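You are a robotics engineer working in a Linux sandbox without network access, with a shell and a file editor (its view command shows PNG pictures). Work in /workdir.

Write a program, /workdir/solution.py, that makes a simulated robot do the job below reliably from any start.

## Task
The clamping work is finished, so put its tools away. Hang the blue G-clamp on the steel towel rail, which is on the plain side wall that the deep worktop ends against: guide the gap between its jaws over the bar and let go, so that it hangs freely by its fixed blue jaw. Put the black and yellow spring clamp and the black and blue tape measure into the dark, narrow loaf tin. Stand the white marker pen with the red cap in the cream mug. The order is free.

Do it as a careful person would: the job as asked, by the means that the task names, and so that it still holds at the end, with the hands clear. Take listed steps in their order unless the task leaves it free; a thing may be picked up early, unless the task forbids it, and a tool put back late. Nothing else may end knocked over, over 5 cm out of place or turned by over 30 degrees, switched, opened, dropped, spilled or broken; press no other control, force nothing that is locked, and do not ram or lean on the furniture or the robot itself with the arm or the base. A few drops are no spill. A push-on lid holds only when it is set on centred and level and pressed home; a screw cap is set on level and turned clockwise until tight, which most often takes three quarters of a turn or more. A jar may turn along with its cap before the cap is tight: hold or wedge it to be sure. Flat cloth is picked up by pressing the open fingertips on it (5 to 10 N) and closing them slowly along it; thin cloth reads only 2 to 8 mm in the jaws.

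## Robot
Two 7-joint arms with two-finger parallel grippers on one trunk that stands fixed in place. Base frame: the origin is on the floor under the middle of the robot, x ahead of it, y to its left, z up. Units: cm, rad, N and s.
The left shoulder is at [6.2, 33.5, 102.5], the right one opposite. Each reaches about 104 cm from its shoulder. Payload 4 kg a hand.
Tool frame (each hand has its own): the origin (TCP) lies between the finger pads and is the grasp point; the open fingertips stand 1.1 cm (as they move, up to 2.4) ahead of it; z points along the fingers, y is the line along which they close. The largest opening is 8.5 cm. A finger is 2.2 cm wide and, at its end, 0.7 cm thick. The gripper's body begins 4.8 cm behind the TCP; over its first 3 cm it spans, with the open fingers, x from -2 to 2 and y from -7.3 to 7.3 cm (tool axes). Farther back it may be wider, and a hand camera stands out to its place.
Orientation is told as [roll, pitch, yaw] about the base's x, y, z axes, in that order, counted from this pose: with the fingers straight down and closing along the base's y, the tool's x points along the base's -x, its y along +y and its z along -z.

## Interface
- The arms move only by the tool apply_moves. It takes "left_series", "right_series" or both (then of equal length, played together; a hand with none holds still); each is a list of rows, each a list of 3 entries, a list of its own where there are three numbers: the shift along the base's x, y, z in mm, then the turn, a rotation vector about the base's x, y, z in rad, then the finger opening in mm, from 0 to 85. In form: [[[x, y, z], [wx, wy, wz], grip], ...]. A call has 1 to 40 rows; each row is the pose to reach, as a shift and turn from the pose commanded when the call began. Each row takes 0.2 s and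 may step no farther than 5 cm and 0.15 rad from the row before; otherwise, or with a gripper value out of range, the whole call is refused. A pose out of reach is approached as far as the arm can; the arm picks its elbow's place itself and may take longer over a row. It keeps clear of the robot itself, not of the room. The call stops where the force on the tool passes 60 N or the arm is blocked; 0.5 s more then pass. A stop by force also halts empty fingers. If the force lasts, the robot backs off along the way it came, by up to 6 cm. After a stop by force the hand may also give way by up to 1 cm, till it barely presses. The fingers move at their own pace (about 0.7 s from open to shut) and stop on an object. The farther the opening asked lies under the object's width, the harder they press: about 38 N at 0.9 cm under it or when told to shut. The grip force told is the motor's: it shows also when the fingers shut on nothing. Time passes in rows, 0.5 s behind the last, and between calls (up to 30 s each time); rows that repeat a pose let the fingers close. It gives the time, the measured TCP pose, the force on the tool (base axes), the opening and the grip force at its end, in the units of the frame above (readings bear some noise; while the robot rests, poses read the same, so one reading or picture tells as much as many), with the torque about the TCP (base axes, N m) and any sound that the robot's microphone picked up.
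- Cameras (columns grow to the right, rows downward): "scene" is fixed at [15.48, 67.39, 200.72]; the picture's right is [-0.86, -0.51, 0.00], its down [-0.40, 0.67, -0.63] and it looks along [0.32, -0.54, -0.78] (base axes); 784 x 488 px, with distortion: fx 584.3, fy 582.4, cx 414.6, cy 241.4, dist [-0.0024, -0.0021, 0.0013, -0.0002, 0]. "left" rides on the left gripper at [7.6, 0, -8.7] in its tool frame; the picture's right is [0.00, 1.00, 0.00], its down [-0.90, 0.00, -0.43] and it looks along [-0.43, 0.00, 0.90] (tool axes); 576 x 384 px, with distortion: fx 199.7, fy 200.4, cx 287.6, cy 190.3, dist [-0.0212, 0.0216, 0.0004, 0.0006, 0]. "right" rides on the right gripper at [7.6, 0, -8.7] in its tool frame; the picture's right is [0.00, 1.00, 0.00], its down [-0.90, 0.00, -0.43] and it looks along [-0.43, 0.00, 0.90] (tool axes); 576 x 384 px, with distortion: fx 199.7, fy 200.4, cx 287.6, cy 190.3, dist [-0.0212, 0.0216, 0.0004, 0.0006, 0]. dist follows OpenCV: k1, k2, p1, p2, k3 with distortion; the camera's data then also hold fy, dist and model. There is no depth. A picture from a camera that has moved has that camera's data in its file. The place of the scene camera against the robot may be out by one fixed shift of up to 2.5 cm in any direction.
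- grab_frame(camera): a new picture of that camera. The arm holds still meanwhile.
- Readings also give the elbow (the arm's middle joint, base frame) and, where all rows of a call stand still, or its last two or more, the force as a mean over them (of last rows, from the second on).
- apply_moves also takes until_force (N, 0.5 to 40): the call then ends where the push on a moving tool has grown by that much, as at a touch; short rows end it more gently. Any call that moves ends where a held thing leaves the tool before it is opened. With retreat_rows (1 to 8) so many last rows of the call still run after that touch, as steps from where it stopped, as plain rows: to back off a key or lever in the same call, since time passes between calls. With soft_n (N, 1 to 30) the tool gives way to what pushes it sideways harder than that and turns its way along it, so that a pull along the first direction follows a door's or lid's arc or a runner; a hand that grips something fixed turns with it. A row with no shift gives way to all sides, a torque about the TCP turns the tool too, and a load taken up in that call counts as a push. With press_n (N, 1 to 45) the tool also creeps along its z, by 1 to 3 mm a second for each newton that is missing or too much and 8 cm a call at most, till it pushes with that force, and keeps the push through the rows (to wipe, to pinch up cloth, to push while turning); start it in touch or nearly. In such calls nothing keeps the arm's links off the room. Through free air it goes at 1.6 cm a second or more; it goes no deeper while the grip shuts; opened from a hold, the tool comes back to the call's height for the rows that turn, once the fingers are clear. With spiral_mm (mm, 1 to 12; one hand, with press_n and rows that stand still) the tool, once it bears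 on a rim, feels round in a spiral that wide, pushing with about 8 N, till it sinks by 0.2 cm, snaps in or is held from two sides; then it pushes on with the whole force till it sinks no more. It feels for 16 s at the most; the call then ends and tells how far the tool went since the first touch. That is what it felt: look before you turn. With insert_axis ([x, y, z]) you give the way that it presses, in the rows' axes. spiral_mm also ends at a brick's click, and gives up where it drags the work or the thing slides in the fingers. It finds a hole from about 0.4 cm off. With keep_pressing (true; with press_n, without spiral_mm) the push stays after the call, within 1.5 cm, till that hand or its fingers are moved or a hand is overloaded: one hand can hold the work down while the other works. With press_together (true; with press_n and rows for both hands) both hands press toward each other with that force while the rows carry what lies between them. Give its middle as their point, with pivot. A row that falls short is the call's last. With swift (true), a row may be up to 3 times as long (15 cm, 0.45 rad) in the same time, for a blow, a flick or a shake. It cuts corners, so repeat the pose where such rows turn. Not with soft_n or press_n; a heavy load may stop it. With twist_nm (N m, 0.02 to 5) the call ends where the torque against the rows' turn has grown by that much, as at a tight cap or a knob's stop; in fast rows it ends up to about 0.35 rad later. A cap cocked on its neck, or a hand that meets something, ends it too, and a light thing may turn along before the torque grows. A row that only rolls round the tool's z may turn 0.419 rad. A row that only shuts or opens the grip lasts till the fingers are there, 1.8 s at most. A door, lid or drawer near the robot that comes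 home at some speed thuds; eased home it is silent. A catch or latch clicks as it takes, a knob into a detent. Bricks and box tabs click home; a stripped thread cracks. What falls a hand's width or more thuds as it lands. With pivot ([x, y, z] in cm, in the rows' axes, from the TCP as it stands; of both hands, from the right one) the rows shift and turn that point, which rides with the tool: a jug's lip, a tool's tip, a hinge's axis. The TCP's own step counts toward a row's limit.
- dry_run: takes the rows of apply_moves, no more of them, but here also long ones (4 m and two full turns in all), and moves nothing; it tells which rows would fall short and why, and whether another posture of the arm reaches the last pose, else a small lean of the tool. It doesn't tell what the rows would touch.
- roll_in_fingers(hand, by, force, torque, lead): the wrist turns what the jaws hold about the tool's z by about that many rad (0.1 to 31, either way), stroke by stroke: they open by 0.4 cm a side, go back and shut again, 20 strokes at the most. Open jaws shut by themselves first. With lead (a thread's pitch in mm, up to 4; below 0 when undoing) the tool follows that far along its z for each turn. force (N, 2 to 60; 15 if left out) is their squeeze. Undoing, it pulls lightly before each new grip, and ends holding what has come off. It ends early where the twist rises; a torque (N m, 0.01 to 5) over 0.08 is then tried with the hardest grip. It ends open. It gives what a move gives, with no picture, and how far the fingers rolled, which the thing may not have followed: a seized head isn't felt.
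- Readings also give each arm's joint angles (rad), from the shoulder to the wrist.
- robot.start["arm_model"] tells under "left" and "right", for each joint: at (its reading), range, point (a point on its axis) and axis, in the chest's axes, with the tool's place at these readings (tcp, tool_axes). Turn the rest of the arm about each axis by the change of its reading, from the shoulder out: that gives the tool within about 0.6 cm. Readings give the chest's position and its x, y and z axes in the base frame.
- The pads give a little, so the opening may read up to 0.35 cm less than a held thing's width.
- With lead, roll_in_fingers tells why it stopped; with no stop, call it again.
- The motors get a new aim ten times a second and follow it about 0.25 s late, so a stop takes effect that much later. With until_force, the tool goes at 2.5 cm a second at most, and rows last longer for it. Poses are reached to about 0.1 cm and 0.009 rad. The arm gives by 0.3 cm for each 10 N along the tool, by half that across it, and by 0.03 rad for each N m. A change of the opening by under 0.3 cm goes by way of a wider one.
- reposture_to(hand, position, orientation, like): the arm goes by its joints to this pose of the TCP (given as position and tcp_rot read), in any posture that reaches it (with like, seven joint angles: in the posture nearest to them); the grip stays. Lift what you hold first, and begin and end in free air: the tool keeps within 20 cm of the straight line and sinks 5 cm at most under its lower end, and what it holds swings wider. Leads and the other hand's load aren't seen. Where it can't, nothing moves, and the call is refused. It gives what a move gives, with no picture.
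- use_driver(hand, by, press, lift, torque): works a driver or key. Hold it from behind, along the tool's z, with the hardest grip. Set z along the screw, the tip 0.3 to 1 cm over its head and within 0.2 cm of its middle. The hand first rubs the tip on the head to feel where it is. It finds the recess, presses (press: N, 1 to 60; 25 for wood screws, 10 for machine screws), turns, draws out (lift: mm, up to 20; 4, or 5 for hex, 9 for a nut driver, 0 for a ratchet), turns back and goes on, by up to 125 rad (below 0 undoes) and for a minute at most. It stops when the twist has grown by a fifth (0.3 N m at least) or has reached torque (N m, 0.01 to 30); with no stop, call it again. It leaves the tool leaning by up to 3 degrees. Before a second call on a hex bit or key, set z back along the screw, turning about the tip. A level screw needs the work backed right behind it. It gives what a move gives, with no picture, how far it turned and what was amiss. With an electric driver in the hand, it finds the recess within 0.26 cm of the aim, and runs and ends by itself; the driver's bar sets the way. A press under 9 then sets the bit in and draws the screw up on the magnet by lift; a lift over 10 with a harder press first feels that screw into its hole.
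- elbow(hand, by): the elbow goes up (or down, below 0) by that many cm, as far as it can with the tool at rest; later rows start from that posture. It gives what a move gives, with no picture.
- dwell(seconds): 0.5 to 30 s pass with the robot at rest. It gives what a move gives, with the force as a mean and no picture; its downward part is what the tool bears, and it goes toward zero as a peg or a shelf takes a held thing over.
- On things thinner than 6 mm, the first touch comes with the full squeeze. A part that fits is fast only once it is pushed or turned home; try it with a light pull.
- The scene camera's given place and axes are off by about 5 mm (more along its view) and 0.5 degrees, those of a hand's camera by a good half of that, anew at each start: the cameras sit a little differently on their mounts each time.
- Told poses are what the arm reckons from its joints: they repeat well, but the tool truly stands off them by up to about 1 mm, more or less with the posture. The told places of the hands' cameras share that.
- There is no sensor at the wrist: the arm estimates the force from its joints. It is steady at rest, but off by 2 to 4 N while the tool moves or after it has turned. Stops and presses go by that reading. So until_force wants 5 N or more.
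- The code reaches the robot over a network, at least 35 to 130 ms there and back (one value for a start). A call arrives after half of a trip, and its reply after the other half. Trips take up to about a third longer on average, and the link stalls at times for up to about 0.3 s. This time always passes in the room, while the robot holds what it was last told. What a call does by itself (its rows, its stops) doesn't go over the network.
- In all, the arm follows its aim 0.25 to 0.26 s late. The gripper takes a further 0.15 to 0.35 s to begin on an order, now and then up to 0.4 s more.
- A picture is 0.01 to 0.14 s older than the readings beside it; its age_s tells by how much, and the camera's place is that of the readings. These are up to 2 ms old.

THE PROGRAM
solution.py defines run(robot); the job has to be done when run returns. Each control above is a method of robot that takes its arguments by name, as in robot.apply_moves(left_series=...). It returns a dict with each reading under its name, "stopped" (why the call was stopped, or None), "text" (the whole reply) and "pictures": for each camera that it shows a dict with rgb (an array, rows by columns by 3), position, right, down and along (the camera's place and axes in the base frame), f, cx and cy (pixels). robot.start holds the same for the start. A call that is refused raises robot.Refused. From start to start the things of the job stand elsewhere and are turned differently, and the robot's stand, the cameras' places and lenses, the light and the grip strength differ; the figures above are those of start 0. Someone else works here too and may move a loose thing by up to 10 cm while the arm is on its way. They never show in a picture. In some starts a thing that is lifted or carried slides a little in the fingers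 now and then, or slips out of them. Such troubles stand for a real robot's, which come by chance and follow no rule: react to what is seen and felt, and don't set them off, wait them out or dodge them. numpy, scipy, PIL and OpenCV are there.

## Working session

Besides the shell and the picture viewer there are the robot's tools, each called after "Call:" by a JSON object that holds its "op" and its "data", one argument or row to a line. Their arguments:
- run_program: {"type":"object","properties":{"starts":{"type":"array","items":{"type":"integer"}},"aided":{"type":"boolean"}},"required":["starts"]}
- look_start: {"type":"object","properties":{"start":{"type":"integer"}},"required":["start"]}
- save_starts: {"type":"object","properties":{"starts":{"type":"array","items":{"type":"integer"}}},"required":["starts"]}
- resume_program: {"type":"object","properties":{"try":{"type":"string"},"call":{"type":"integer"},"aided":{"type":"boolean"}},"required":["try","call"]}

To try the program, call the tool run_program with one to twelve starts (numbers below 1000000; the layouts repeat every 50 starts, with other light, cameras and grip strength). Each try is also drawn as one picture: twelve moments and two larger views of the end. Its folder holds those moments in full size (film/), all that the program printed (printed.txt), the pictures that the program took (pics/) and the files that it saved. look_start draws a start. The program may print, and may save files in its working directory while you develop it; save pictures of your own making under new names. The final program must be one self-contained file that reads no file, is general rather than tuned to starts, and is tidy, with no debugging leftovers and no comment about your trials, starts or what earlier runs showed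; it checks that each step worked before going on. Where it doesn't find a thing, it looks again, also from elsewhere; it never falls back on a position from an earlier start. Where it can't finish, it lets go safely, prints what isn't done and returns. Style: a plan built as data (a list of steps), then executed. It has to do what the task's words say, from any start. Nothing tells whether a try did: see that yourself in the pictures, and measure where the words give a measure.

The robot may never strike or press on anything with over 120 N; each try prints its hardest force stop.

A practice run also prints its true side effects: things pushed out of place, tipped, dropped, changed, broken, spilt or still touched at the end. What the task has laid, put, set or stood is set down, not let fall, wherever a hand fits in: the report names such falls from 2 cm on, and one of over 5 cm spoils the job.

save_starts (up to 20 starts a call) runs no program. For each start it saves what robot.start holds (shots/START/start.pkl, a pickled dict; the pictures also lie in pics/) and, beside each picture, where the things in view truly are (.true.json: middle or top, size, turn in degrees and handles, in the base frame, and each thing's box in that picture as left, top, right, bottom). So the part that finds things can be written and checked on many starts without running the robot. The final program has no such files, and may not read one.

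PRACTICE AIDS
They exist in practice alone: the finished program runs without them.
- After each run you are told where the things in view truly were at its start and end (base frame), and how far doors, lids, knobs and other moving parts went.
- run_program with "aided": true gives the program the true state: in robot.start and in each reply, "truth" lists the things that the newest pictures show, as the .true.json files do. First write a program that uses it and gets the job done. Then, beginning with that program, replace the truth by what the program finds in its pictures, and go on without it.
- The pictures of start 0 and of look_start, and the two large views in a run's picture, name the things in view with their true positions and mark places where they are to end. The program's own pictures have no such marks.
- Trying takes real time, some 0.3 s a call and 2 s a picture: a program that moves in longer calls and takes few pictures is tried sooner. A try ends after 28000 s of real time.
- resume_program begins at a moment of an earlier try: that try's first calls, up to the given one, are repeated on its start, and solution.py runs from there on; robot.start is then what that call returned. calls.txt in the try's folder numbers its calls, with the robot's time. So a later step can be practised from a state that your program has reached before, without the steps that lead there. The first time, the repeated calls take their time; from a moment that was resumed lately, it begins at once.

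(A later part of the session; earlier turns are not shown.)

```bash
cd /workdir && cat src/c_shapes.py src/f_rig.py; sed -n 272,285p src/h_planner.py
```

```text
# ------------------------------------------------------ the things' shapes

@dataclass
class Part:
    """A convex piece of a thing, with the names of the telling colours that it shows."""
    colour: str
    corners: np.ndarray
    box: Box


def rod(colour, start, end, width, height=None):
    """A straight piece: round if no height is given, else a bar with blunt edges."""
    start, end = np.array(start, float), np.array(end, float)
    along = unit(end - start)
    across = unit(np.cross(Z, along)) if abs(along[2]) < 0.99 else Y
    pose = shift((start + end) / 2)
    pose[:3, :3] = np.stack([along, across, np.cross(along, across)], axis=1)
    half = np.array([np.linalg.norm(end - start), width, height or width]) / 2
    angles = np.linspace(0, 2 * np.pi, 16 if width > 4 else 8, endpoint=False) + np.pi / 8
    ring = np.stack([np.cos(angles), np.sin(angles)], axis=1)
    ring = ring / np.abs(ring).max(axis=1, keepdims=True) if height or width <= 4 else ring
    corners = np.vstack([np.c_[np.full(len(ring), side), ring] for side in (-1, 1)]) * half
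    return Part(colour, carry(pose, corners), Box(pose, half, round=height is None))


def rods(colour, line, width, height):
    """Bars along a polyline in the plane z = 0, lapping a little so that bends stay closed."""
    line = np.c_[line, np.zeros(len(line))]
    return [rod(colour, a - 0.2 * unit(b - a), b + 0.2 * unit(b - a), width, height) for a, b in zip(line, line[1:])]


def block(colour, corners):
    corners = np.array(corners, float)
    low, high = corners.min(axis=0), corners.max(axis=0)
    return Part(colour, corners, Box(shift((low + high) / 2), (high - low) / 2))


@dataclass
class Site:
    """Where a thing can be pinched; bite is how far the fingertips should reach past the point."""
    point: tuple
    closing: tuple
    width: float
    bite: float
    cost: float = 0.0


@dataclass
class Shape:
    """A thing's parts, the colour to seek it by, the attitudes it can rest in and its pinch sites."""
    parts: list
    key: str
    rests: list
    sites: list = field(default_factory=list)
    walls: list = field(default_factory=list)
    weight: float = 1.0
    balance: tuple = (0, 0, 0)
    symmetric: bool = False

    def __post_init__(self):
        self.corners = np.vstack([part.corners for part in self.parts])
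        self.spans = np.cumsum([0] + [len(part.corners) for part in self.parts])
        self.middles = np.array([part.box.pose[:3, 3] for part in self.parts])
        self.colours = sorted({colour for part in self.parts for colour in part.colour.split()})
        self.paints = [[float(colour in part.colour.split()) for colour in self.colours] for part in self.parts]
        self.centre = (self.corners.min(axis=0) + self.corners.max(axis=0)) / 2
        self.radius = np.linalg.norm(self.corners - self.centre, axis=1).max()
        points = np.vstack([self.corners, self.middles] + [(part.corners + middle) / 2 for part, middle in zip(self.parts, self.middles)])
        spread = np.unique(np.round(points / 2.2), axis=0, return_index=True)[1]
        self.balls = np.c_[points[spread], np.full(len(spread), 0.8)]

    def solids(self, pose):
        return [box.at(pose) for box in self.walls or [part.box for part in self.parts]]


def displacement(shape, start, end):
    """How far the farthest-moved corner of a thing goes between two poses."""
    ends = [end, end @ turn(Z, np.pi)] if shape.symmetric else [end]
    return min(np.linalg.norm(carry(each, shape.corners) - carry(start, shape.corners), axis=1).max() for each in ends)


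def g_clamp_shape():
    """x runs from the screw's handle to the fixed jaw, y from the jaws to the spine."""
    line = [(-3.6, -1.2), (-3.6, 1.1), (-2.85, 3.0), (-0.95, 3.75), (6.2, 3.75), (8.1, 3.0), (8.85, 1.1), (8.85, -2.0)]
    parts = rods("blue", line, 2.2, 1.5) + [
        rod("blue", (7.6, -2.3, 0), (8.7, -2.3, 0), 2.2), rod("blue", (-4.8, -2.3, 0), (-2.5, -2.3, 0), 2.4),
        rod("steel", (-9.7, -2.3, 0), (-4.8, -2.3, 0), 1.2), rod("steel", (-2.5, -2.3, 0), (1.9, -2.3, 0), 1.2),
        rod("steel", (1.9, -2.3, 0), (2.8, -2.3, 0), 2.2), rod("steel", (-9.1, -5.0, 0), (-9.1, 1.0, 0), 0.6)]
    across_all = [Site((x, 0.98, 0), Y, 7.7, 1.8) for x in (-0.7, -0.2, 0.4)]
    on_spine = [Site((x, 3.75, 0), Y, 2.2, 1.5, 1.5) for x in (1.1, 2.4, 3.6, 4.6)]
    sites = across_all + on_spine + [Site((-3.6, 0.1, 0), X, 2.3, 1.5, 1.5)]
    return Shape(parts, "blue", [shift(0, 0, 1.05) @ turn(X, roll) for roll in (-0.1, np.pi + 0.1)], sites, weight=7.0, balance=(1.0, 0.5, 0))


def spring_clamp_shape():
    """x runs from the handles to the jaws."""
    parts = [rod("yellow", (5.5, 0, 0), (7.55, 0, 0), 1.45, 2.0), rod("", (0.6, 0, -1.1), (0.6, 0, 1.1), 1.4)]
    for side in (-1, 1):
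        parts += rods("dark", np.array([(-3.4, 3.0), (0, 2.2), (4.2, 2.0), (6.0, 1.2)]) * [1, side], 1.45, 1.9)
        parts += [rod("yellow", (-7.7, 3.9 * side, 0), (-3.1, 3.6 * side, 0), 1.15, 2.1),
                  rod("dark", (-6.3, 3.35 * side, 0), (-3.4, 2.7 * side, 0), 0.7, 1.7)]
    sites = [Site((x, side * y, 0), unit((0.23 * side, 1, 0)), 1.5, 1.1, cost)
             for side in (-1, 1) for x, y, cost in ((-2.1, 2.7, 0.0), (-5.2, 3.5, 3.5))]
    return Shape(parts, "yellow", [shift(0, 0, 1.25)], sites + [Site((1, 0, 0), Y, 5.95, 1.1, 0.3)])


def tape_shape():
    """It stands on its flat side; y is the axis of its spool."""
    arc = np.linspace(0, np.pi, 9)
    outline = list(zip(3.3 * np.cos(arc) - 0.1, 3.2 * np.sin(arc) + 0.1)) + [(-3.4, -3.2), (3.3, -3.2)]
    parts = [block("dark", [(x, y, z) for x, z in outline for y in (-1.5, 1.5)]),
             rod("blue", (-0.2, -1.7, 0.1), (-0.2, -1.5, 0.1), 5.2), rod("blue", (-0.2, 1.5, 0.1), (-0.2, 1.7, 0.1), 5.2),
             rod("blue", (1.3, 0, 3.2), (2.6, 0, 2.4), 1.5, 0.6),
             rod("", (-2.1, -1.8, 0.1), (1.7, -1.8, 0.1), 0.1, 2.3), rod("", (-1.2, 1.9, 0.4), (0.8, 1.9, 0.4), 0.1, 4.4)]
    lying = [shift(0, 0, 1.7) @ turn(X, side * np.pi / 2) for side in (-1, 1)]
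    sites = [Site((0, 0, 0.8), Y, 3.5, 1.7), Site((0, 0, -0.8), X, 7.1, 1.2, 1.8), Site((0, 0, 0), Z, 6.7, 1.2, 1.2)]
    return Shape(parts, "blue", [shift(0, 0, 3.3)] + lying, sites, weight=2.0)


def marker_shape():
    """x runs from the foot to the cap."""
    parts = [rod("red", (1.9, 0, 0), (6.6, 0, 0), 1.7), rod("red red-dot", (-6.75, 0, 0), (-6.1, 0, 0), 1.4)]
    parts += [rod("white", (x, 0, 0), (x + 2.6, 0, 0), 1.6) for x in (-6.1, -3.5, -0.9)]
    sites = [Site((x, 0, 0), Y, 1.8, 1.0, cost) for x, cost in ((4.6, 0.0), (3.6, 0.1), (-4.6, 0.2))]
    return Shape(parts, "red", [shift(0, 0, 0.9)], sites, weight=0.3)


def tin_shape():
    """x runs along the tin; the origin is on the worktop."""
    def outline(x, y, z):
        return [(sx * (x - a), sy * (y - b), z) for sx in (-1, 1) for sy in (-1, 1) for a, b in ((0, 1), (0.3, 0.3), (1, 0))]

    parts = [block("dark", outline(10.7, 4.8, 0) + outline(12.35, 6.4, 6.9)), block("dark hollow", outline(11.6, 5.65, 7))]
    walls = [Box(shift(0, 0, -0.8), (11, 5, 0.2))]
    for yaw, out, half in ((0, 11.6, 6.4), (1, 5.65, 12.35), (2, 11.6, 6.4), (3, 5.65, 12.35)):
        side = turn(Z, yaw * np.pi / 2)
        walls += [Box(side @ shift(out - 0.4, 0, 3.5) @ turn(Y, 0.16), (0.15, half, 3.5)),
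                  Box(side @ shift(out + 0.38, 0, 6.7), (0.38, half, 0.3))]
    return Shape(parts, "dark", [np.eye(4)], walls=walls, symmetric=True)


def mug_shape():
    """x points to the handle; the origin is on the worktop."""
    handle = [(3.8, 0, 8.0), (6.3, 0, 7.9), (7.2, 0, 6.2), (6.3, 0, 3.6), (3.8, 0, 2.4)]
    parts = [rod("cream", (0, 0, 0.2), (0, 0, 9.5), 7.8), rod("cream shaded", (0, 0, 9.4), (0, 0, 9.5), 6.8)]
    return Shape(parts + [rod("cream", a, b, 1.4, 0.9) for a, b in zip(handle, handle[1:])], "cream", [np.eye(4)])


G_CLAMP, SPRING_CLAMP, TAPE, MARKER, TIN, MUG = (
    "G-clamp", "spring clamp", "tape measure", "marker pen", "loaf tin", "mug")
SHAPES = {G_CLAMP: g_clamp_shape(), SPRING_CLAMP: spring_clamp_shape(), TAPE: tape_shape(),
          MARKER: marker_shape(), TIN: tin_shape(), MUG: mug_shape()}


# ------------------------------------------------------ working the robot

@dataclass
class Load:
    """A thing in a hand, its pose in the tool's frame, and how far the fingertips reach past where they pinch it."""
    name: str
    pose: np.ndarray
    bite: float


class Dropped(Setback):
    def __init__(self, name, pose):
        super().__init__(f"the {name} left the fingers")
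        self.name, self.pose = name, pose


class Rig:
    """The robot's controls and readings, in poses and centimetres."""

    def __init__(self, robot):
        self.robot, self.readings = robot, dict(robot.start)
        chest = np.array(robot.start["chest position"], float)
        self.arms = {hand: Arm(robot.start["arm_model"][hand], chest) for hand in HANDS}
        self.grips = {hand: WIDE_OPEN for hand in HANDS}
        self.loads = {}
        self.scene_shift = np.zeros(3)

    def tool(self, hand):
        pose = shift(self.readings[f"{hand}_position"])
        pose[:3, :3] = Rotation.from_euler("xyz", self.readings[f"{hand}_tcp_rot"]).as_matrix()
        return pose @ FINGERS_DOWN

    def joints(self, hand):
        return np.array(self.readings[f"{hand}_joint angles"], float)

    def opening(self, hand):
        return float(np.clip(self.readings[f"{hand}_gripper_width"], 0, WIDE_OPEN))

    def force(self, hand):
        return np.array(self.readings[f"{hand}_ft_force"], float)

    def held(self, hand):
        return self.tool(hand) @ self.loads[hand].pose

    def weight(self, hand):
        return SHAPES[self.loads[hand].name].weight if hand in self.loads else 0.0

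    def burden(self, hand):
        """Balls around a hand and what it holds, in the tool's frame."""
        load = self.loads.get(hand)
        held = [carry_balls(load.pose, SHAPES[load.name].balls)] if load else []
        return np.vstack([hand_balls(self.opening(hand))] + held)

    def cluster(self, hand):
        """The room that an arm takes up, with its hand and load."""
        return Cluster(np.vstack([self.arms[hand].balls(self.joints(hand)), carry_balls(self.tool(hand), self.burden(hand))]))

    def look(self, camera, masking_loads=False):
        """A new picture, in which the robot, and if wished what it holds, is marked as blocking the view."""
        data = dict(self.robot.grab_frame(camera=camera)["pictures"][camera])
        if camera == "scene":
            data["position"] = data["position"] + self.scene_shift
        balls = [self.arms[hand].balls(self.joints(hand)) for hand in HANDS]
        balls += [carry_balls(self.tool(hand), hand_outline(self.opening(hand))) for hand in HANDS]
        if masking_loads:
            balls += [carry_balls(self.held(hand), SHAPES[load.name].balls + [0, 0, 0, 0.7]) for hand, load in self.loads.items()]
        return Picture(data, np.vstack(balls))

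    def _call(self, control, **arguments):
        """Uses a control and tells whether it was stopped; notices a load that is gone."""
        try:
            reply = getattr(self.robot, control)(**arguments)
        except self.robot.Refused as refusal:
            raise Refusal(f"the robot refused a move ({refusal})") from refusal
        self.readings.update(reply)
        if reply["stopped"] and self.loads:
            self.readings.update(self.robot.dwell(seconds=0.8))
        for hand, load in list(self.loads.items()):
            if self.opening(hand) < 0.6:
                pose = self.held(hand)
                del self.loads[hand]
                self.set_grip(hand, 2.0)
                raise Dropped(load.name, pose)
        return bool(reply["stopped"])

    def set_grip(self, hand, opening):
        if opening != self.grips[hand]:
            self.grips[hand] = opening
            self._call("apply_moves", **{f"{hand}_series": [[[0, 0, 0], [0, 0, 0], 10 * opening]] * 2})

    def slide(self, hand, poses, step=2.0, touch=None):
        """Moves in straight lines through the poses and tells whether a touch of so many newtons ended it."""
        start = self.tool(hand)
        way = np.concatenate([between(a, b, step, 0.08) for a, b in zip([start, *poses], poses)])
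        offsets, vectors = twist(start, way)
        rows = [[(10 * offset).tolist(), vector.tolist(), 10 * self.grips[hand]] for offset, vector in zip(offsets, vectors)]
        stopped = self._call("apply_moves", **{f"{hand}_series": rows}, **({"until_force": touch} if touch else {}))
        if not (stopped and touch):
            self._expect(hand, poses[-1])
        return stopped

    def swing(self, hand, postures, end):
        """Goes by the joints through the postures, in pieces short enough to keep to the checked way."""
        arm, way = self.arms[hand], []
        for a, b in zip(postures, postures[1:]):
            distance = apart(*arm.chain(np.array([a, b]))[2])[0]
            way += list(np.linspace(a, b, 2 + int(max(abs(b - a).max() / 1.0, distance / 30)))[1:])
        while way:
            origin, posture = self.tool(hand), self.joints(hand)
            pose = arm.chain(way[0])[2] if way[1:] else end
            try:
                if self._reposture(hand, pose, way[0]):
                    self._reposture(hand, origin, posture)
                    raise Setback(f"the {hand} arm was stopped on its way and went back")
            except Refusal:
                if abs(way[0] - posture).max() > 0.15:
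                    way.insert(0, (posture + way[0]) / 2)
                    continue
                self.slide(hand, [pose])
            self._expect(hand, pose)
            del way[0]

    def _reposture(self, hand, pose, posture):
        m = pose @ FINGERS_DOWN
        angles = [np.arctan2(m[2, 1], m[2, 2]), np.arctan2(-m[2, 0], np.hypot(m[0, 0], m[1, 0])), yaw_of(m)]
        return self._call("reposture_to", hand=hand, position=pose[:3, 3].tolist(),
                          orientation=[float(angle) for angle in angles], like=posture.tolist())

    def _expect(self, hand, pose):
        """Makes sure that a hand is at a pose, giving it a moment to settle."""
        for _ in range(3):
            distance, angle = apart(self.tool(hand), pose)
            if distance < 1.2 and angle < 0.1:
                return
            self._call("dwell", seconds=0.8)
        raise Blocked(f"the {hand} hand ended {distance:.1f} cm and {angle:.2f} rad off its aim")
        def keys(batch):
            tools = goals.ways[batch // count] @ grasps.tools[batch % count, None]
            tools[:, 0] = arm.eased(tools[:, 0])
            return np.concatenate([tools, tools[:, [-1, 0]] @ shift(-5 * Z)], axis=1)

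        return Options(costs.ravel(), np.tile(grasps.widths, len(goals.costs)), SHAPES[name].weight, keys)

    def _direct_costs(self, hand, name, goals, grasps, each=True):
        """What it costs to bring the thing home in each grasp, or in the most promising ones."""
        groups = np.tile(np.arange(len(grasps.costs)), len(goals.costs))
        options = self._place_options(hand, name, goals, grasps)
        totals = self._rate(hand, options, self.scene.solids(name), groups * each)[0]
        return totals.reshape(-1, len(grasps.costs)).min(axis=0, initial=np.inf)
```

```bash
cd /workdir && cat src/a_geometry.py src/b_robot.py
```

```text
"""Puts the clamping tools away: G-clamp on the towel rail, spring clamp and
tape measure in the loaf tin, marker pen in the mug.

Lengths are in cm, angles in rad. A pose is a 4 x 4 matrix in the base frame.
"""
from dataclasses import dataclass, field
from itertools import islice

import cv2
import numpy as np
from scipy.optimize import minimize
from scipy.sparse.csgraph import dijkstra
from scipy.spatial.distance import cdist
from scipy.spatial.transform import Rotation

HANDS = ("left", "right")
WORKTOP = 90.0
X, Y, Z = np.eye(3)
FINGERS_DOWN = np.diag([-1.0, 1.0, -1.0, 1.0])


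class Setback(Exception):
    """A step did not work out; the message says what was seen or felt."""


class Refusal(Setback):
    """The robot would not make a move."""


class Blocked(Setback):
    """An arm could not get where it was to go."""


class DeadEnd(Setback):
    """Trying the same again at once would not help."""


def other(hand):
    return HANDS[1 - HANDS.index(hand)]


# ---------------------------------------------------------------- geometry

def unit(v):
    v = np.asarray(v, float)
    return v / (np.linalg.norm(v, axis=-1, keepdims=True) + 1e-12)


def wrap(angle):
    return (angle + np.pi) % (2 * np.pi) - np.pi


def ramp(value, low, high):
    return np.clip((value - low) / (high - low), 0, 1)


def shift(*offset):
    """Translation by (x, y, z), or by each vector of an array."""
    offset = np.asarray(offset[0] if len(offset) == 1 else offset, float)
    pose = np.tile(np.eye(4), offset.shape[:-1] + (1, 1))
    pose[..., :3, 3] = offset
    return pose


def turn(axis, angle):
    """Rotation about a unit axis by an angle, or by each angle of an array."""
    cross = np.zeros((4, 4))
    cross[:3, :3] = np.cross(np.eye(3), axis)
    angle = np.asarray(angle, float)[..., None, None]
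    return np.eye(4) + np.sin(angle) * cross + (1 - np.cos(angle)) * (cross @ cross)


def spin(vectors):
    """Rotation by each rotation vector of an array."""
    pose = shift(np.zeros_like(vectors))
    pose[:, :3, :3] = Rotation.from_rotvec(vectors).as_matrix()
    return pose


def about(points, vectors):
    """Rotation about each point of an array by its rotation vector."""
    return shift(points) @ spin(vectors) @ shift(-points)


def flat(x, y, yaw, z=WORKTOP):
    return shift(x, y, z) @ turn(Z, yaw)


def facing(place, direction, side=X):
    """Pose at a place whose z points along a direction and whose x is nearest to side."""
    forward = unit(direction)
    across = unit(np.cross(forward, side))
    pose = shift(place)
    pose[..., :3, :3] = np.stack([np.cross(across, forward), across, forward], axis=-1)
    return pose


def inverse(pose):
    result = np.zeros_like(pose)
    result[..., :3, :3] = np.swapaxes(pose[..., :3, :3], -1, -2)
    result[..., :3, 3:] = -result[..., :3, :3] @ pose[..., :3, 3:]
    result[..., 3, 3] = 1
    return result


def carry(pose, points):
    """Points given in a pose's frame, as seen from outside it."""
    return points @ np.swapaxes(pose[..., :3, :3], -1, -2) + pose[..., None, :3, 3]


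def yaw_of(pose):
    return np.arctan2(pose[1, 0], pose[0, 0])


def twist(start, end):
    """Shift and rotation vector that lead from one pose to another."""
    rotation = end[..., :3, :3] @ np.swapaxes(start[..., :3, :3], -1, -2)
    vector = Rotation.from_matrix(rotation.reshape(-1, 3, 3)).as_rotvec()
    return end[..., :3, 3] - start[..., :3, 3], vector.reshape(rotation.shape[:-1])


def apart(a, b):
    """Distance and angle between two poses."""
    offset, vector = twist(a, b)
    return np.linalg.norm(offset, axis=-1), np.linalg.norm(vector, axis=-1)


def between(start, end, step, angle_step):
    """Evenly spaced poses after start, up to and including end."""
    offset, vector = twist(start, end)
    count = int(max(1, np.ceil(np.linalg.norm(offset) / step), np.ceil(np.linalg.norm(vector) / angle_step)))
    share = np.arange(1, count + 1)[:, None] / count
    return shift(share * offset) @ about(start[:3, 3], share * vector) @ start


def combinations(*choices):
    """One array per list of choices, together covering every combination."""
    return [grid.ravel() for grid in np.meshgrid(*choices, indexing="ij")]


def beads(points, radius, spacing):
    """Balls (x, y, z, radius) strung along a polyline."""
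    points = np.asarray(points, float)
    run = np.r_[0, np.cumsum(np.linalg.norm(np.diff(points, axis=0), axis=1))]
    places = np.linspace(0, run[-1], int(np.ceil(run[-1] / spacing)) + 1)
    columns = [np.interp(places, run, column) for column in points.T]
    return np.stack(columns + [np.full(len(places), radius)], axis=1)


@dataclass
class Box:
    """A solid box, or a cylinder along its x if it is round."""
    pose: np.ndarray
    half: tuple
    round: bool = False

    def distance(self, points):
        x, y, z = np.moveaxis(abs((points - self.pose[:3, 3]) @ self.pose[:3, :3]), -1, 0)
        if self.round:
            y, z = np.sqrt(y * y + z * z), -99.0
        x, y, z = x - self.half[0], y - self.half[1], z - self.half[2]
        outside = np.sqrt(np.maximum(x, 0) ** 2 + np.maximum(y, 0) ** 2 + np.maximum(z, 0) ** 2)
        return outside + np.minimum(np.maximum(np.maximum(x, y), z), 0)

    def at(self, pose):
        return Box(pose @ self.pose, self.half, self.round)


@dataclass
class Cluster:
    """A solid made of balls (x, y, z, radius)."""
    balls: np.ndarray

    def distance(self, points):
        return (cdist(points.reshape(-1, 3), self.balls[:, :3]) - self.balls[:, 3]).min(axis=1).reshape(points.shape[:-1])


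def carry_balls(pose, balls):
    return np.c_[carry(pose, balls[:, :3]), balls[:, 3]]


def gap(centres, radii, solids, care=6.0):
    """Least distance of each set of balls from the solids, as far as it is under care."""
    sets = centres.reshape((-1,) + centres.shape[-2:])
    middles = sets.mean(axis=1)
    spans = (np.linalg.norm(sets - middles[:, None], axis=-1) + radii).max(axis=1)
    least = np.full(len(sets), care)
    for solid in solids:
        near = solid.distance(middles) - spans < least
        if near.any():
            least[near] = np.minimum(least[near], (solid.distance(sets[near]) - radii).min(axis=-1))
    return least.reshape(centres.shape[:-2])


def clearance(poses, balls, solids, care=6.0):
    """Least distance from the solids of balls that ride on each pose."""
    return gap(carry(poses, balls[:, :3]), balls[:, 3], solids, care)


def hidden(eyes, points, balls):
    """For each eye and each of its points, whether a ball lies in the line of sight."""
    lines = points - eyes[:, None]
    lengths, rays = np.linalg.norm(lines, axis=-1), unit(lines)
    blocked = np.zeros(lengths.shape, bool)
    for *centre, radius in balls:
        offsets = (centre - eyes)[:, None]
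        along, distance = (rays * offsets).sum(axis=-1), np.linalg.norm(offsets, axis=-1)
        blocked |= (distance > radius + 2) & (along > 0) & (along < lengths) & (distance ** 2 - along ** 2 < radius ** 2)
    return blocked


# ------------------------------------------------------- the robot's shape

CAMERA_IN_TOOL = np.array([[0, -0.903, -0.43, 7.6], [1, 0, 0, 0], [0, -0.43, 0.903, -8.7], [0, 0, 0, 1]])
HAND_BODY = np.array([
    [0, 1.2, -6.6, 1.9], [0, -1.2, -6.6, 1.9], [0, 1.9, -8.6, 2.3], [0, -1.9, -8.6, 2.3],
    [0, 0, -12.3, 4.3], [0, 0, -16, 4.0], [0, 0, -20, 4.0], [0, 0, -24.5, 4.4],
    [8.1, 0, -10, 2.5], [-4.3, 0, -10.3, 2.8],
    [6, -3.3, -15.3, 2.4], [6, 0, -15.3, 2.4], [6, 3.3, -15.3, 2.4]])
TRUNK = [Box(shift(4.5, 0, 71), (13, 47, 3)), Box(shift(-4, 0, 112), (3, 3, 40)), Box(shift(-3, 0, 155), (7, 13, 9))]
WIDE_OPEN = 8.5


def fingertip(opening):
    """How far the fingertips stand ahead of the TCP; the linkage swings them forward as it shuts."""
    return np.sqrt(5.75 ** 2 - (opening / 2 - 0.57) ** 2) - 3.3


def finger_joints(opening):
    """Places (y, z) of one finger's tip, knuckle and crank."""
    tip, inner = fingertip(opening), opening / 2
    swing = np.arctan2(tip + 3.3, inner - 0.57) - 0.99
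    return np.array([[inner, tip], [inner + 2.5, tip - 5.1], [3.06 + 3.17 * np.cos(swing), 3.17 * np.sin(swing) - 8.35]])


def finger_balls(opening, spacing=1.3):
    """Balls along the edges of both fingers and their linkages."""
    tip, knuckle, crank = finger_joints(opening)
    outlines = [(1.1, 0.0, [tip - [0, 3.7], tip]),
                (1.1, 0.0, [tip + [0.7, 0], tip + [0.7, -0.3]]),
                (0.6, 0.55, [tip + [0.8, -1.2], tip + [0.8, -4.0]]),
                (1.1, 0.65, [tip + [1.3, -4.5], knuckle]),
                (1.3, 0.7, [knuckle, crank])]
    return np.vstack([beads([[sx * half, sy * y, z] for y, z in line], radius, spacing)
                      for half, radius, line in outlines for sx in (-1, 1) for sy in (-1, 1)])


def hand_balls(opening):
    """A few generous balls around the whole hand."""
    tip, knuckle, crank = finger_joints(opening)
    line = [tip + [0.4, -0.8], tip + [0.8, -3.8], knuckle - [0.5, 0], crank]
    return np.vstack([beads([[0, side * y, z] for y, z in line], 1.4, 1.9) for side in (-1, 1)] + [HAND_BODY])


def hand_outline(opening):
    """Balls that fill what the hand can hide from a camera."""
    palm = [beads([[1.3, -2.6, z], [1.3, 2.6, z]], 1.1, 0.7) for z in (-5.5, -6.5)]
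    return np.vstack([finger_balls(opening, 0.6) * [0.55, 1, 1, 0.55] + [0, 0, 0, 0.55], HAND_BODY] + palm)


class Arm:
    """Kinematics of one arm; every method works on whole arrays of postures or poses."""

    SWIVELS = np.radians(np.arange(-90, 91, 15))
    LINKS = [(1, 3, 0.2, 6.0), (1, 3, 0.4, 5.5), (1, 3, 0.6, 5.5), (1, 3, 0.8, 6.0), (1, 3, 1.0, 7.0),
             (3, 5, 0.25, 6.0), (3, 5, 0.5, 5.0), (3, 5, 0.75, 5.0), (3, 5, 1.0, 6.0)]
    RADII = np.array([link[3] for link in LINKS])
    # The arm's own weight as it bears on elbow, wrist and TCP, and the moment that the shoulder holds with ease.
    WEIGHTS = np.array([19.4, 19.0, 10.3])
    STRENGTH = 3300.0

    def __init__(self, model, chest):
        self.points = np.array(model["point"] + [model["tcp"]], float)
        self.axes = unit(model["axis"])
        self.low, self.high = np.array(model["range"]).T
        tool = np.array(model["tool_axes"]).T
        for i, angle in enumerate(model["at"]):
            back = turn(self.axes[i], -angle)[:3, :3]
            self.points[i + 1:] = (self.points[i + 1:] - self.points[i]) @ back.T + self.points[i]
            self.axes[i + 1:] = self.axes[i + 1:] @ back.T
            tool = back @ tool
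        self.points += chest
        self.tool = Rotation.from_matrix(tool).as_matrix()
        self.shoulder = np.r_[self.points[0, :2], self.points[1, 2]]
        self.upper, self.fore, self.hand = np.diff(self.points[[1, 3, 5, 7], 2])
        self.sense = np.sign(self.axes.sum(axis=1))

    def chain(self, q):
        """Joint places, joint axes and tool pose."""
        rotation = np.broadcast_to(np.eye(3), q.shape[:-1] + (3, 3))
        places, axes = [np.broadcast_to(self.points[0], q.shape[:-1] + (3,))], []
        for i in range(7):
            axes.append(rotation @ self.axes[i])
            rotation = rotation @ turn(self.axes[i], q[..., i])[..., :3, :3]
            places.append(places[-1] + rotation @ (self.points[i + 1] - self.points[i]))
        pose = shift(places[-1])
        pose[..., :3, :3] = rotation @ self.tool
        return np.stack(places, axis=-2), np.stack(axes, axis=-2), pose

    def links(self, places):
        """Centres of the balls that cover the arm from shoulder to wrist."""
        return np.stack([(1 - share) * places[..., a, :] + share * places[..., b, :]
                         for a, b, share, _ in self.LINKS], axis=-2)

    def balls(self, q):
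        """Balls that fill the arm from its mount to its wrist."""
        places = self.chain(q)[0]
        return beads([places[1] - 28 * Z, places[1], places[3], places[5]], 5.6, 5.0)

    def own_gap(self, places, poses, balls):
        """Least distance of balls that ride on the tool from this arm's own upper arm."""
        offsets = carry(poses, balls[:, :3]) - places[..., 1:2, :]
        direction = unit(places[..., 3:4, :] - places[..., 1:2, :])
        along = (offsets * direction).sum(axis=-1, keepdims=True).clip(0, self.upper)
        return (np.linalg.norm(offsets - along * direction, axis=-1) - balls[:, 3]).min(axis=-1) - 6.0

    def overload(self, places, axes, weight):
        """Cost of a posture in which the shoulder may sag with a weight in the hand."""
        levers = np.cross(places[..., [3, 5, 7], :] - places[..., 1:2, :], Z)
        moment = abs((((self.WEIGHTS + weight * Z) @ levers) * axes[..., 1, :]).sum(axis=-1))
        return (np.maximum(moment - self.STRENGTH, 0) / 100) ** 2

    def drawn_in(self, poses, weight):
        """The poses, brought as near as they must be for the shoulder to hold up a weight."""
        out = (poses[:, :3, 3] - self.shoulder) * [1, 1, 0]
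        excess = np.linalg.norm(out, axis=1) - self.STRENGTH / (self.WEIGHTS @ [0.4, 0.72, 1] + weight)
        return shift(-np.maximum(excess, 0)[:, None] * unit(out)) @ poses

    def wrists(self, poses):
        return poses[..., :3, 3] - self.hand * poses[..., :3, 2]

    def slack(self, wrists):
        """How far each wrist is from being too far from, or too near to, the shoulder."""
        span = np.linalg.norm(wrists - self.shoulder, axis=-1)
        return np.minimum(self.upper + self.fore - span, span - 25.0)

    def eased(self, poses):
        """The poses, leant outward just enough to be within easy reach."""
        axes = unit(np.cross(poses[:, :3, 3] - self.shoulder, Z))
        poses = poses.copy()
        for _ in range(5):
            lean = spin(0.06 * axes * (self.slack(self.wrists(poses)) < 2.5)[:, None])
            poses[:, :3, :3] = lean[:, :3, :3] @ poses[:, :3, :3]
        return poses

    def margin(self, q):
        """Least angle left to a joint's end."""
        return np.minimum(q - self.low, self.high - q).min(axis=-1)

    def postures(self, poses):
        """Approximate postures for each pose: every elbow swivel, shoulder flip and wrist flip."""
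        poses = poses[:, None]
        line = self.wrists(poses) - self.shoulder
        span = np.linalg.norm(line, axis=-1, keepdims=True)
        line = line / span
        rise = np.arccos(np.clip((self.upper ** 2 + span ** 2 - self.fore ** 2) / (2 * self.upper * span), -1, 1))
        bend = np.arccos(np.clip((span ** 2 - self.upper ** 2 - self.fore ** 2) / (2 * self.upper * self.fore), -1, 1))
        side = unit(np.cross(line, Z))
        out = np.cos(self.SWIVELS)[:, None] * np.cross(side, line) + np.sin(self.SWIVELS)[:, None] * side
        upper, hinge = np.cos(rise) * line + np.sin(rise) * out, np.cross(out, line)
        shoulder = np.stack([np.cross(hinge, upper), hinge, upper], axis=-1)
        forearm = shoulder @ turn(Y, bend[..., 0])[..., :3, :3]
        wrist = np.swapaxes(forearm, -1, -2) @ poses[..., :3, :3] @ self.tool.T
        bend = np.broadcast_to(bend, upper.shape[:-1] + (1,))
        branches = [np.concatenate([self._euler(shoulder, a), bend, self._euler(wrist, b)], axis=-1)
                    for a in (1, -1) for b in (1, -1)]
        return wrap(np.concatenate(branches, axis=1) * self.sense)

    @staticmethod
    def _euler(m, sign):
        return np.stack([np.arctan2(sign * m[..., 1, 2], sign * m[..., 0, 2]),
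                         sign * np.arccos(np.clip(m[..., 2, 2], -1, 1)),
                         np.arctan2(sign * m[..., 2, 1], -sign * m[..., 2, 0])], axis=-1)

    def follow(self, q, poses, rounds=4):
        """The postures nearest to q that reach the poses, and whether they do."""
        for _ in range(rounds):
            places, axes, pose = self.chain(q)
            offset, vector = twist(pose, poses)
            jacobian = np.concatenate([np.cross(axes, places[..., 7:, :] - places[..., :7, :]) / 30, axes], axis=-1)
            error = np.concatenate([offset / 30, vector], axis=-1)[..., None]
            normal = np.swapaxes(jacobian, -1, -2) @ jacobian + 1e-3 * np.eye(6)
            q = q + np.clip((jacobian @ np.linalg.solve(normal, error))[..., 0], -0.4, 0.4)
        distance, angle = apart(self.chain(q)[2], poses)
        return q, (distance < 0.25) & (angle < 0.02)
```

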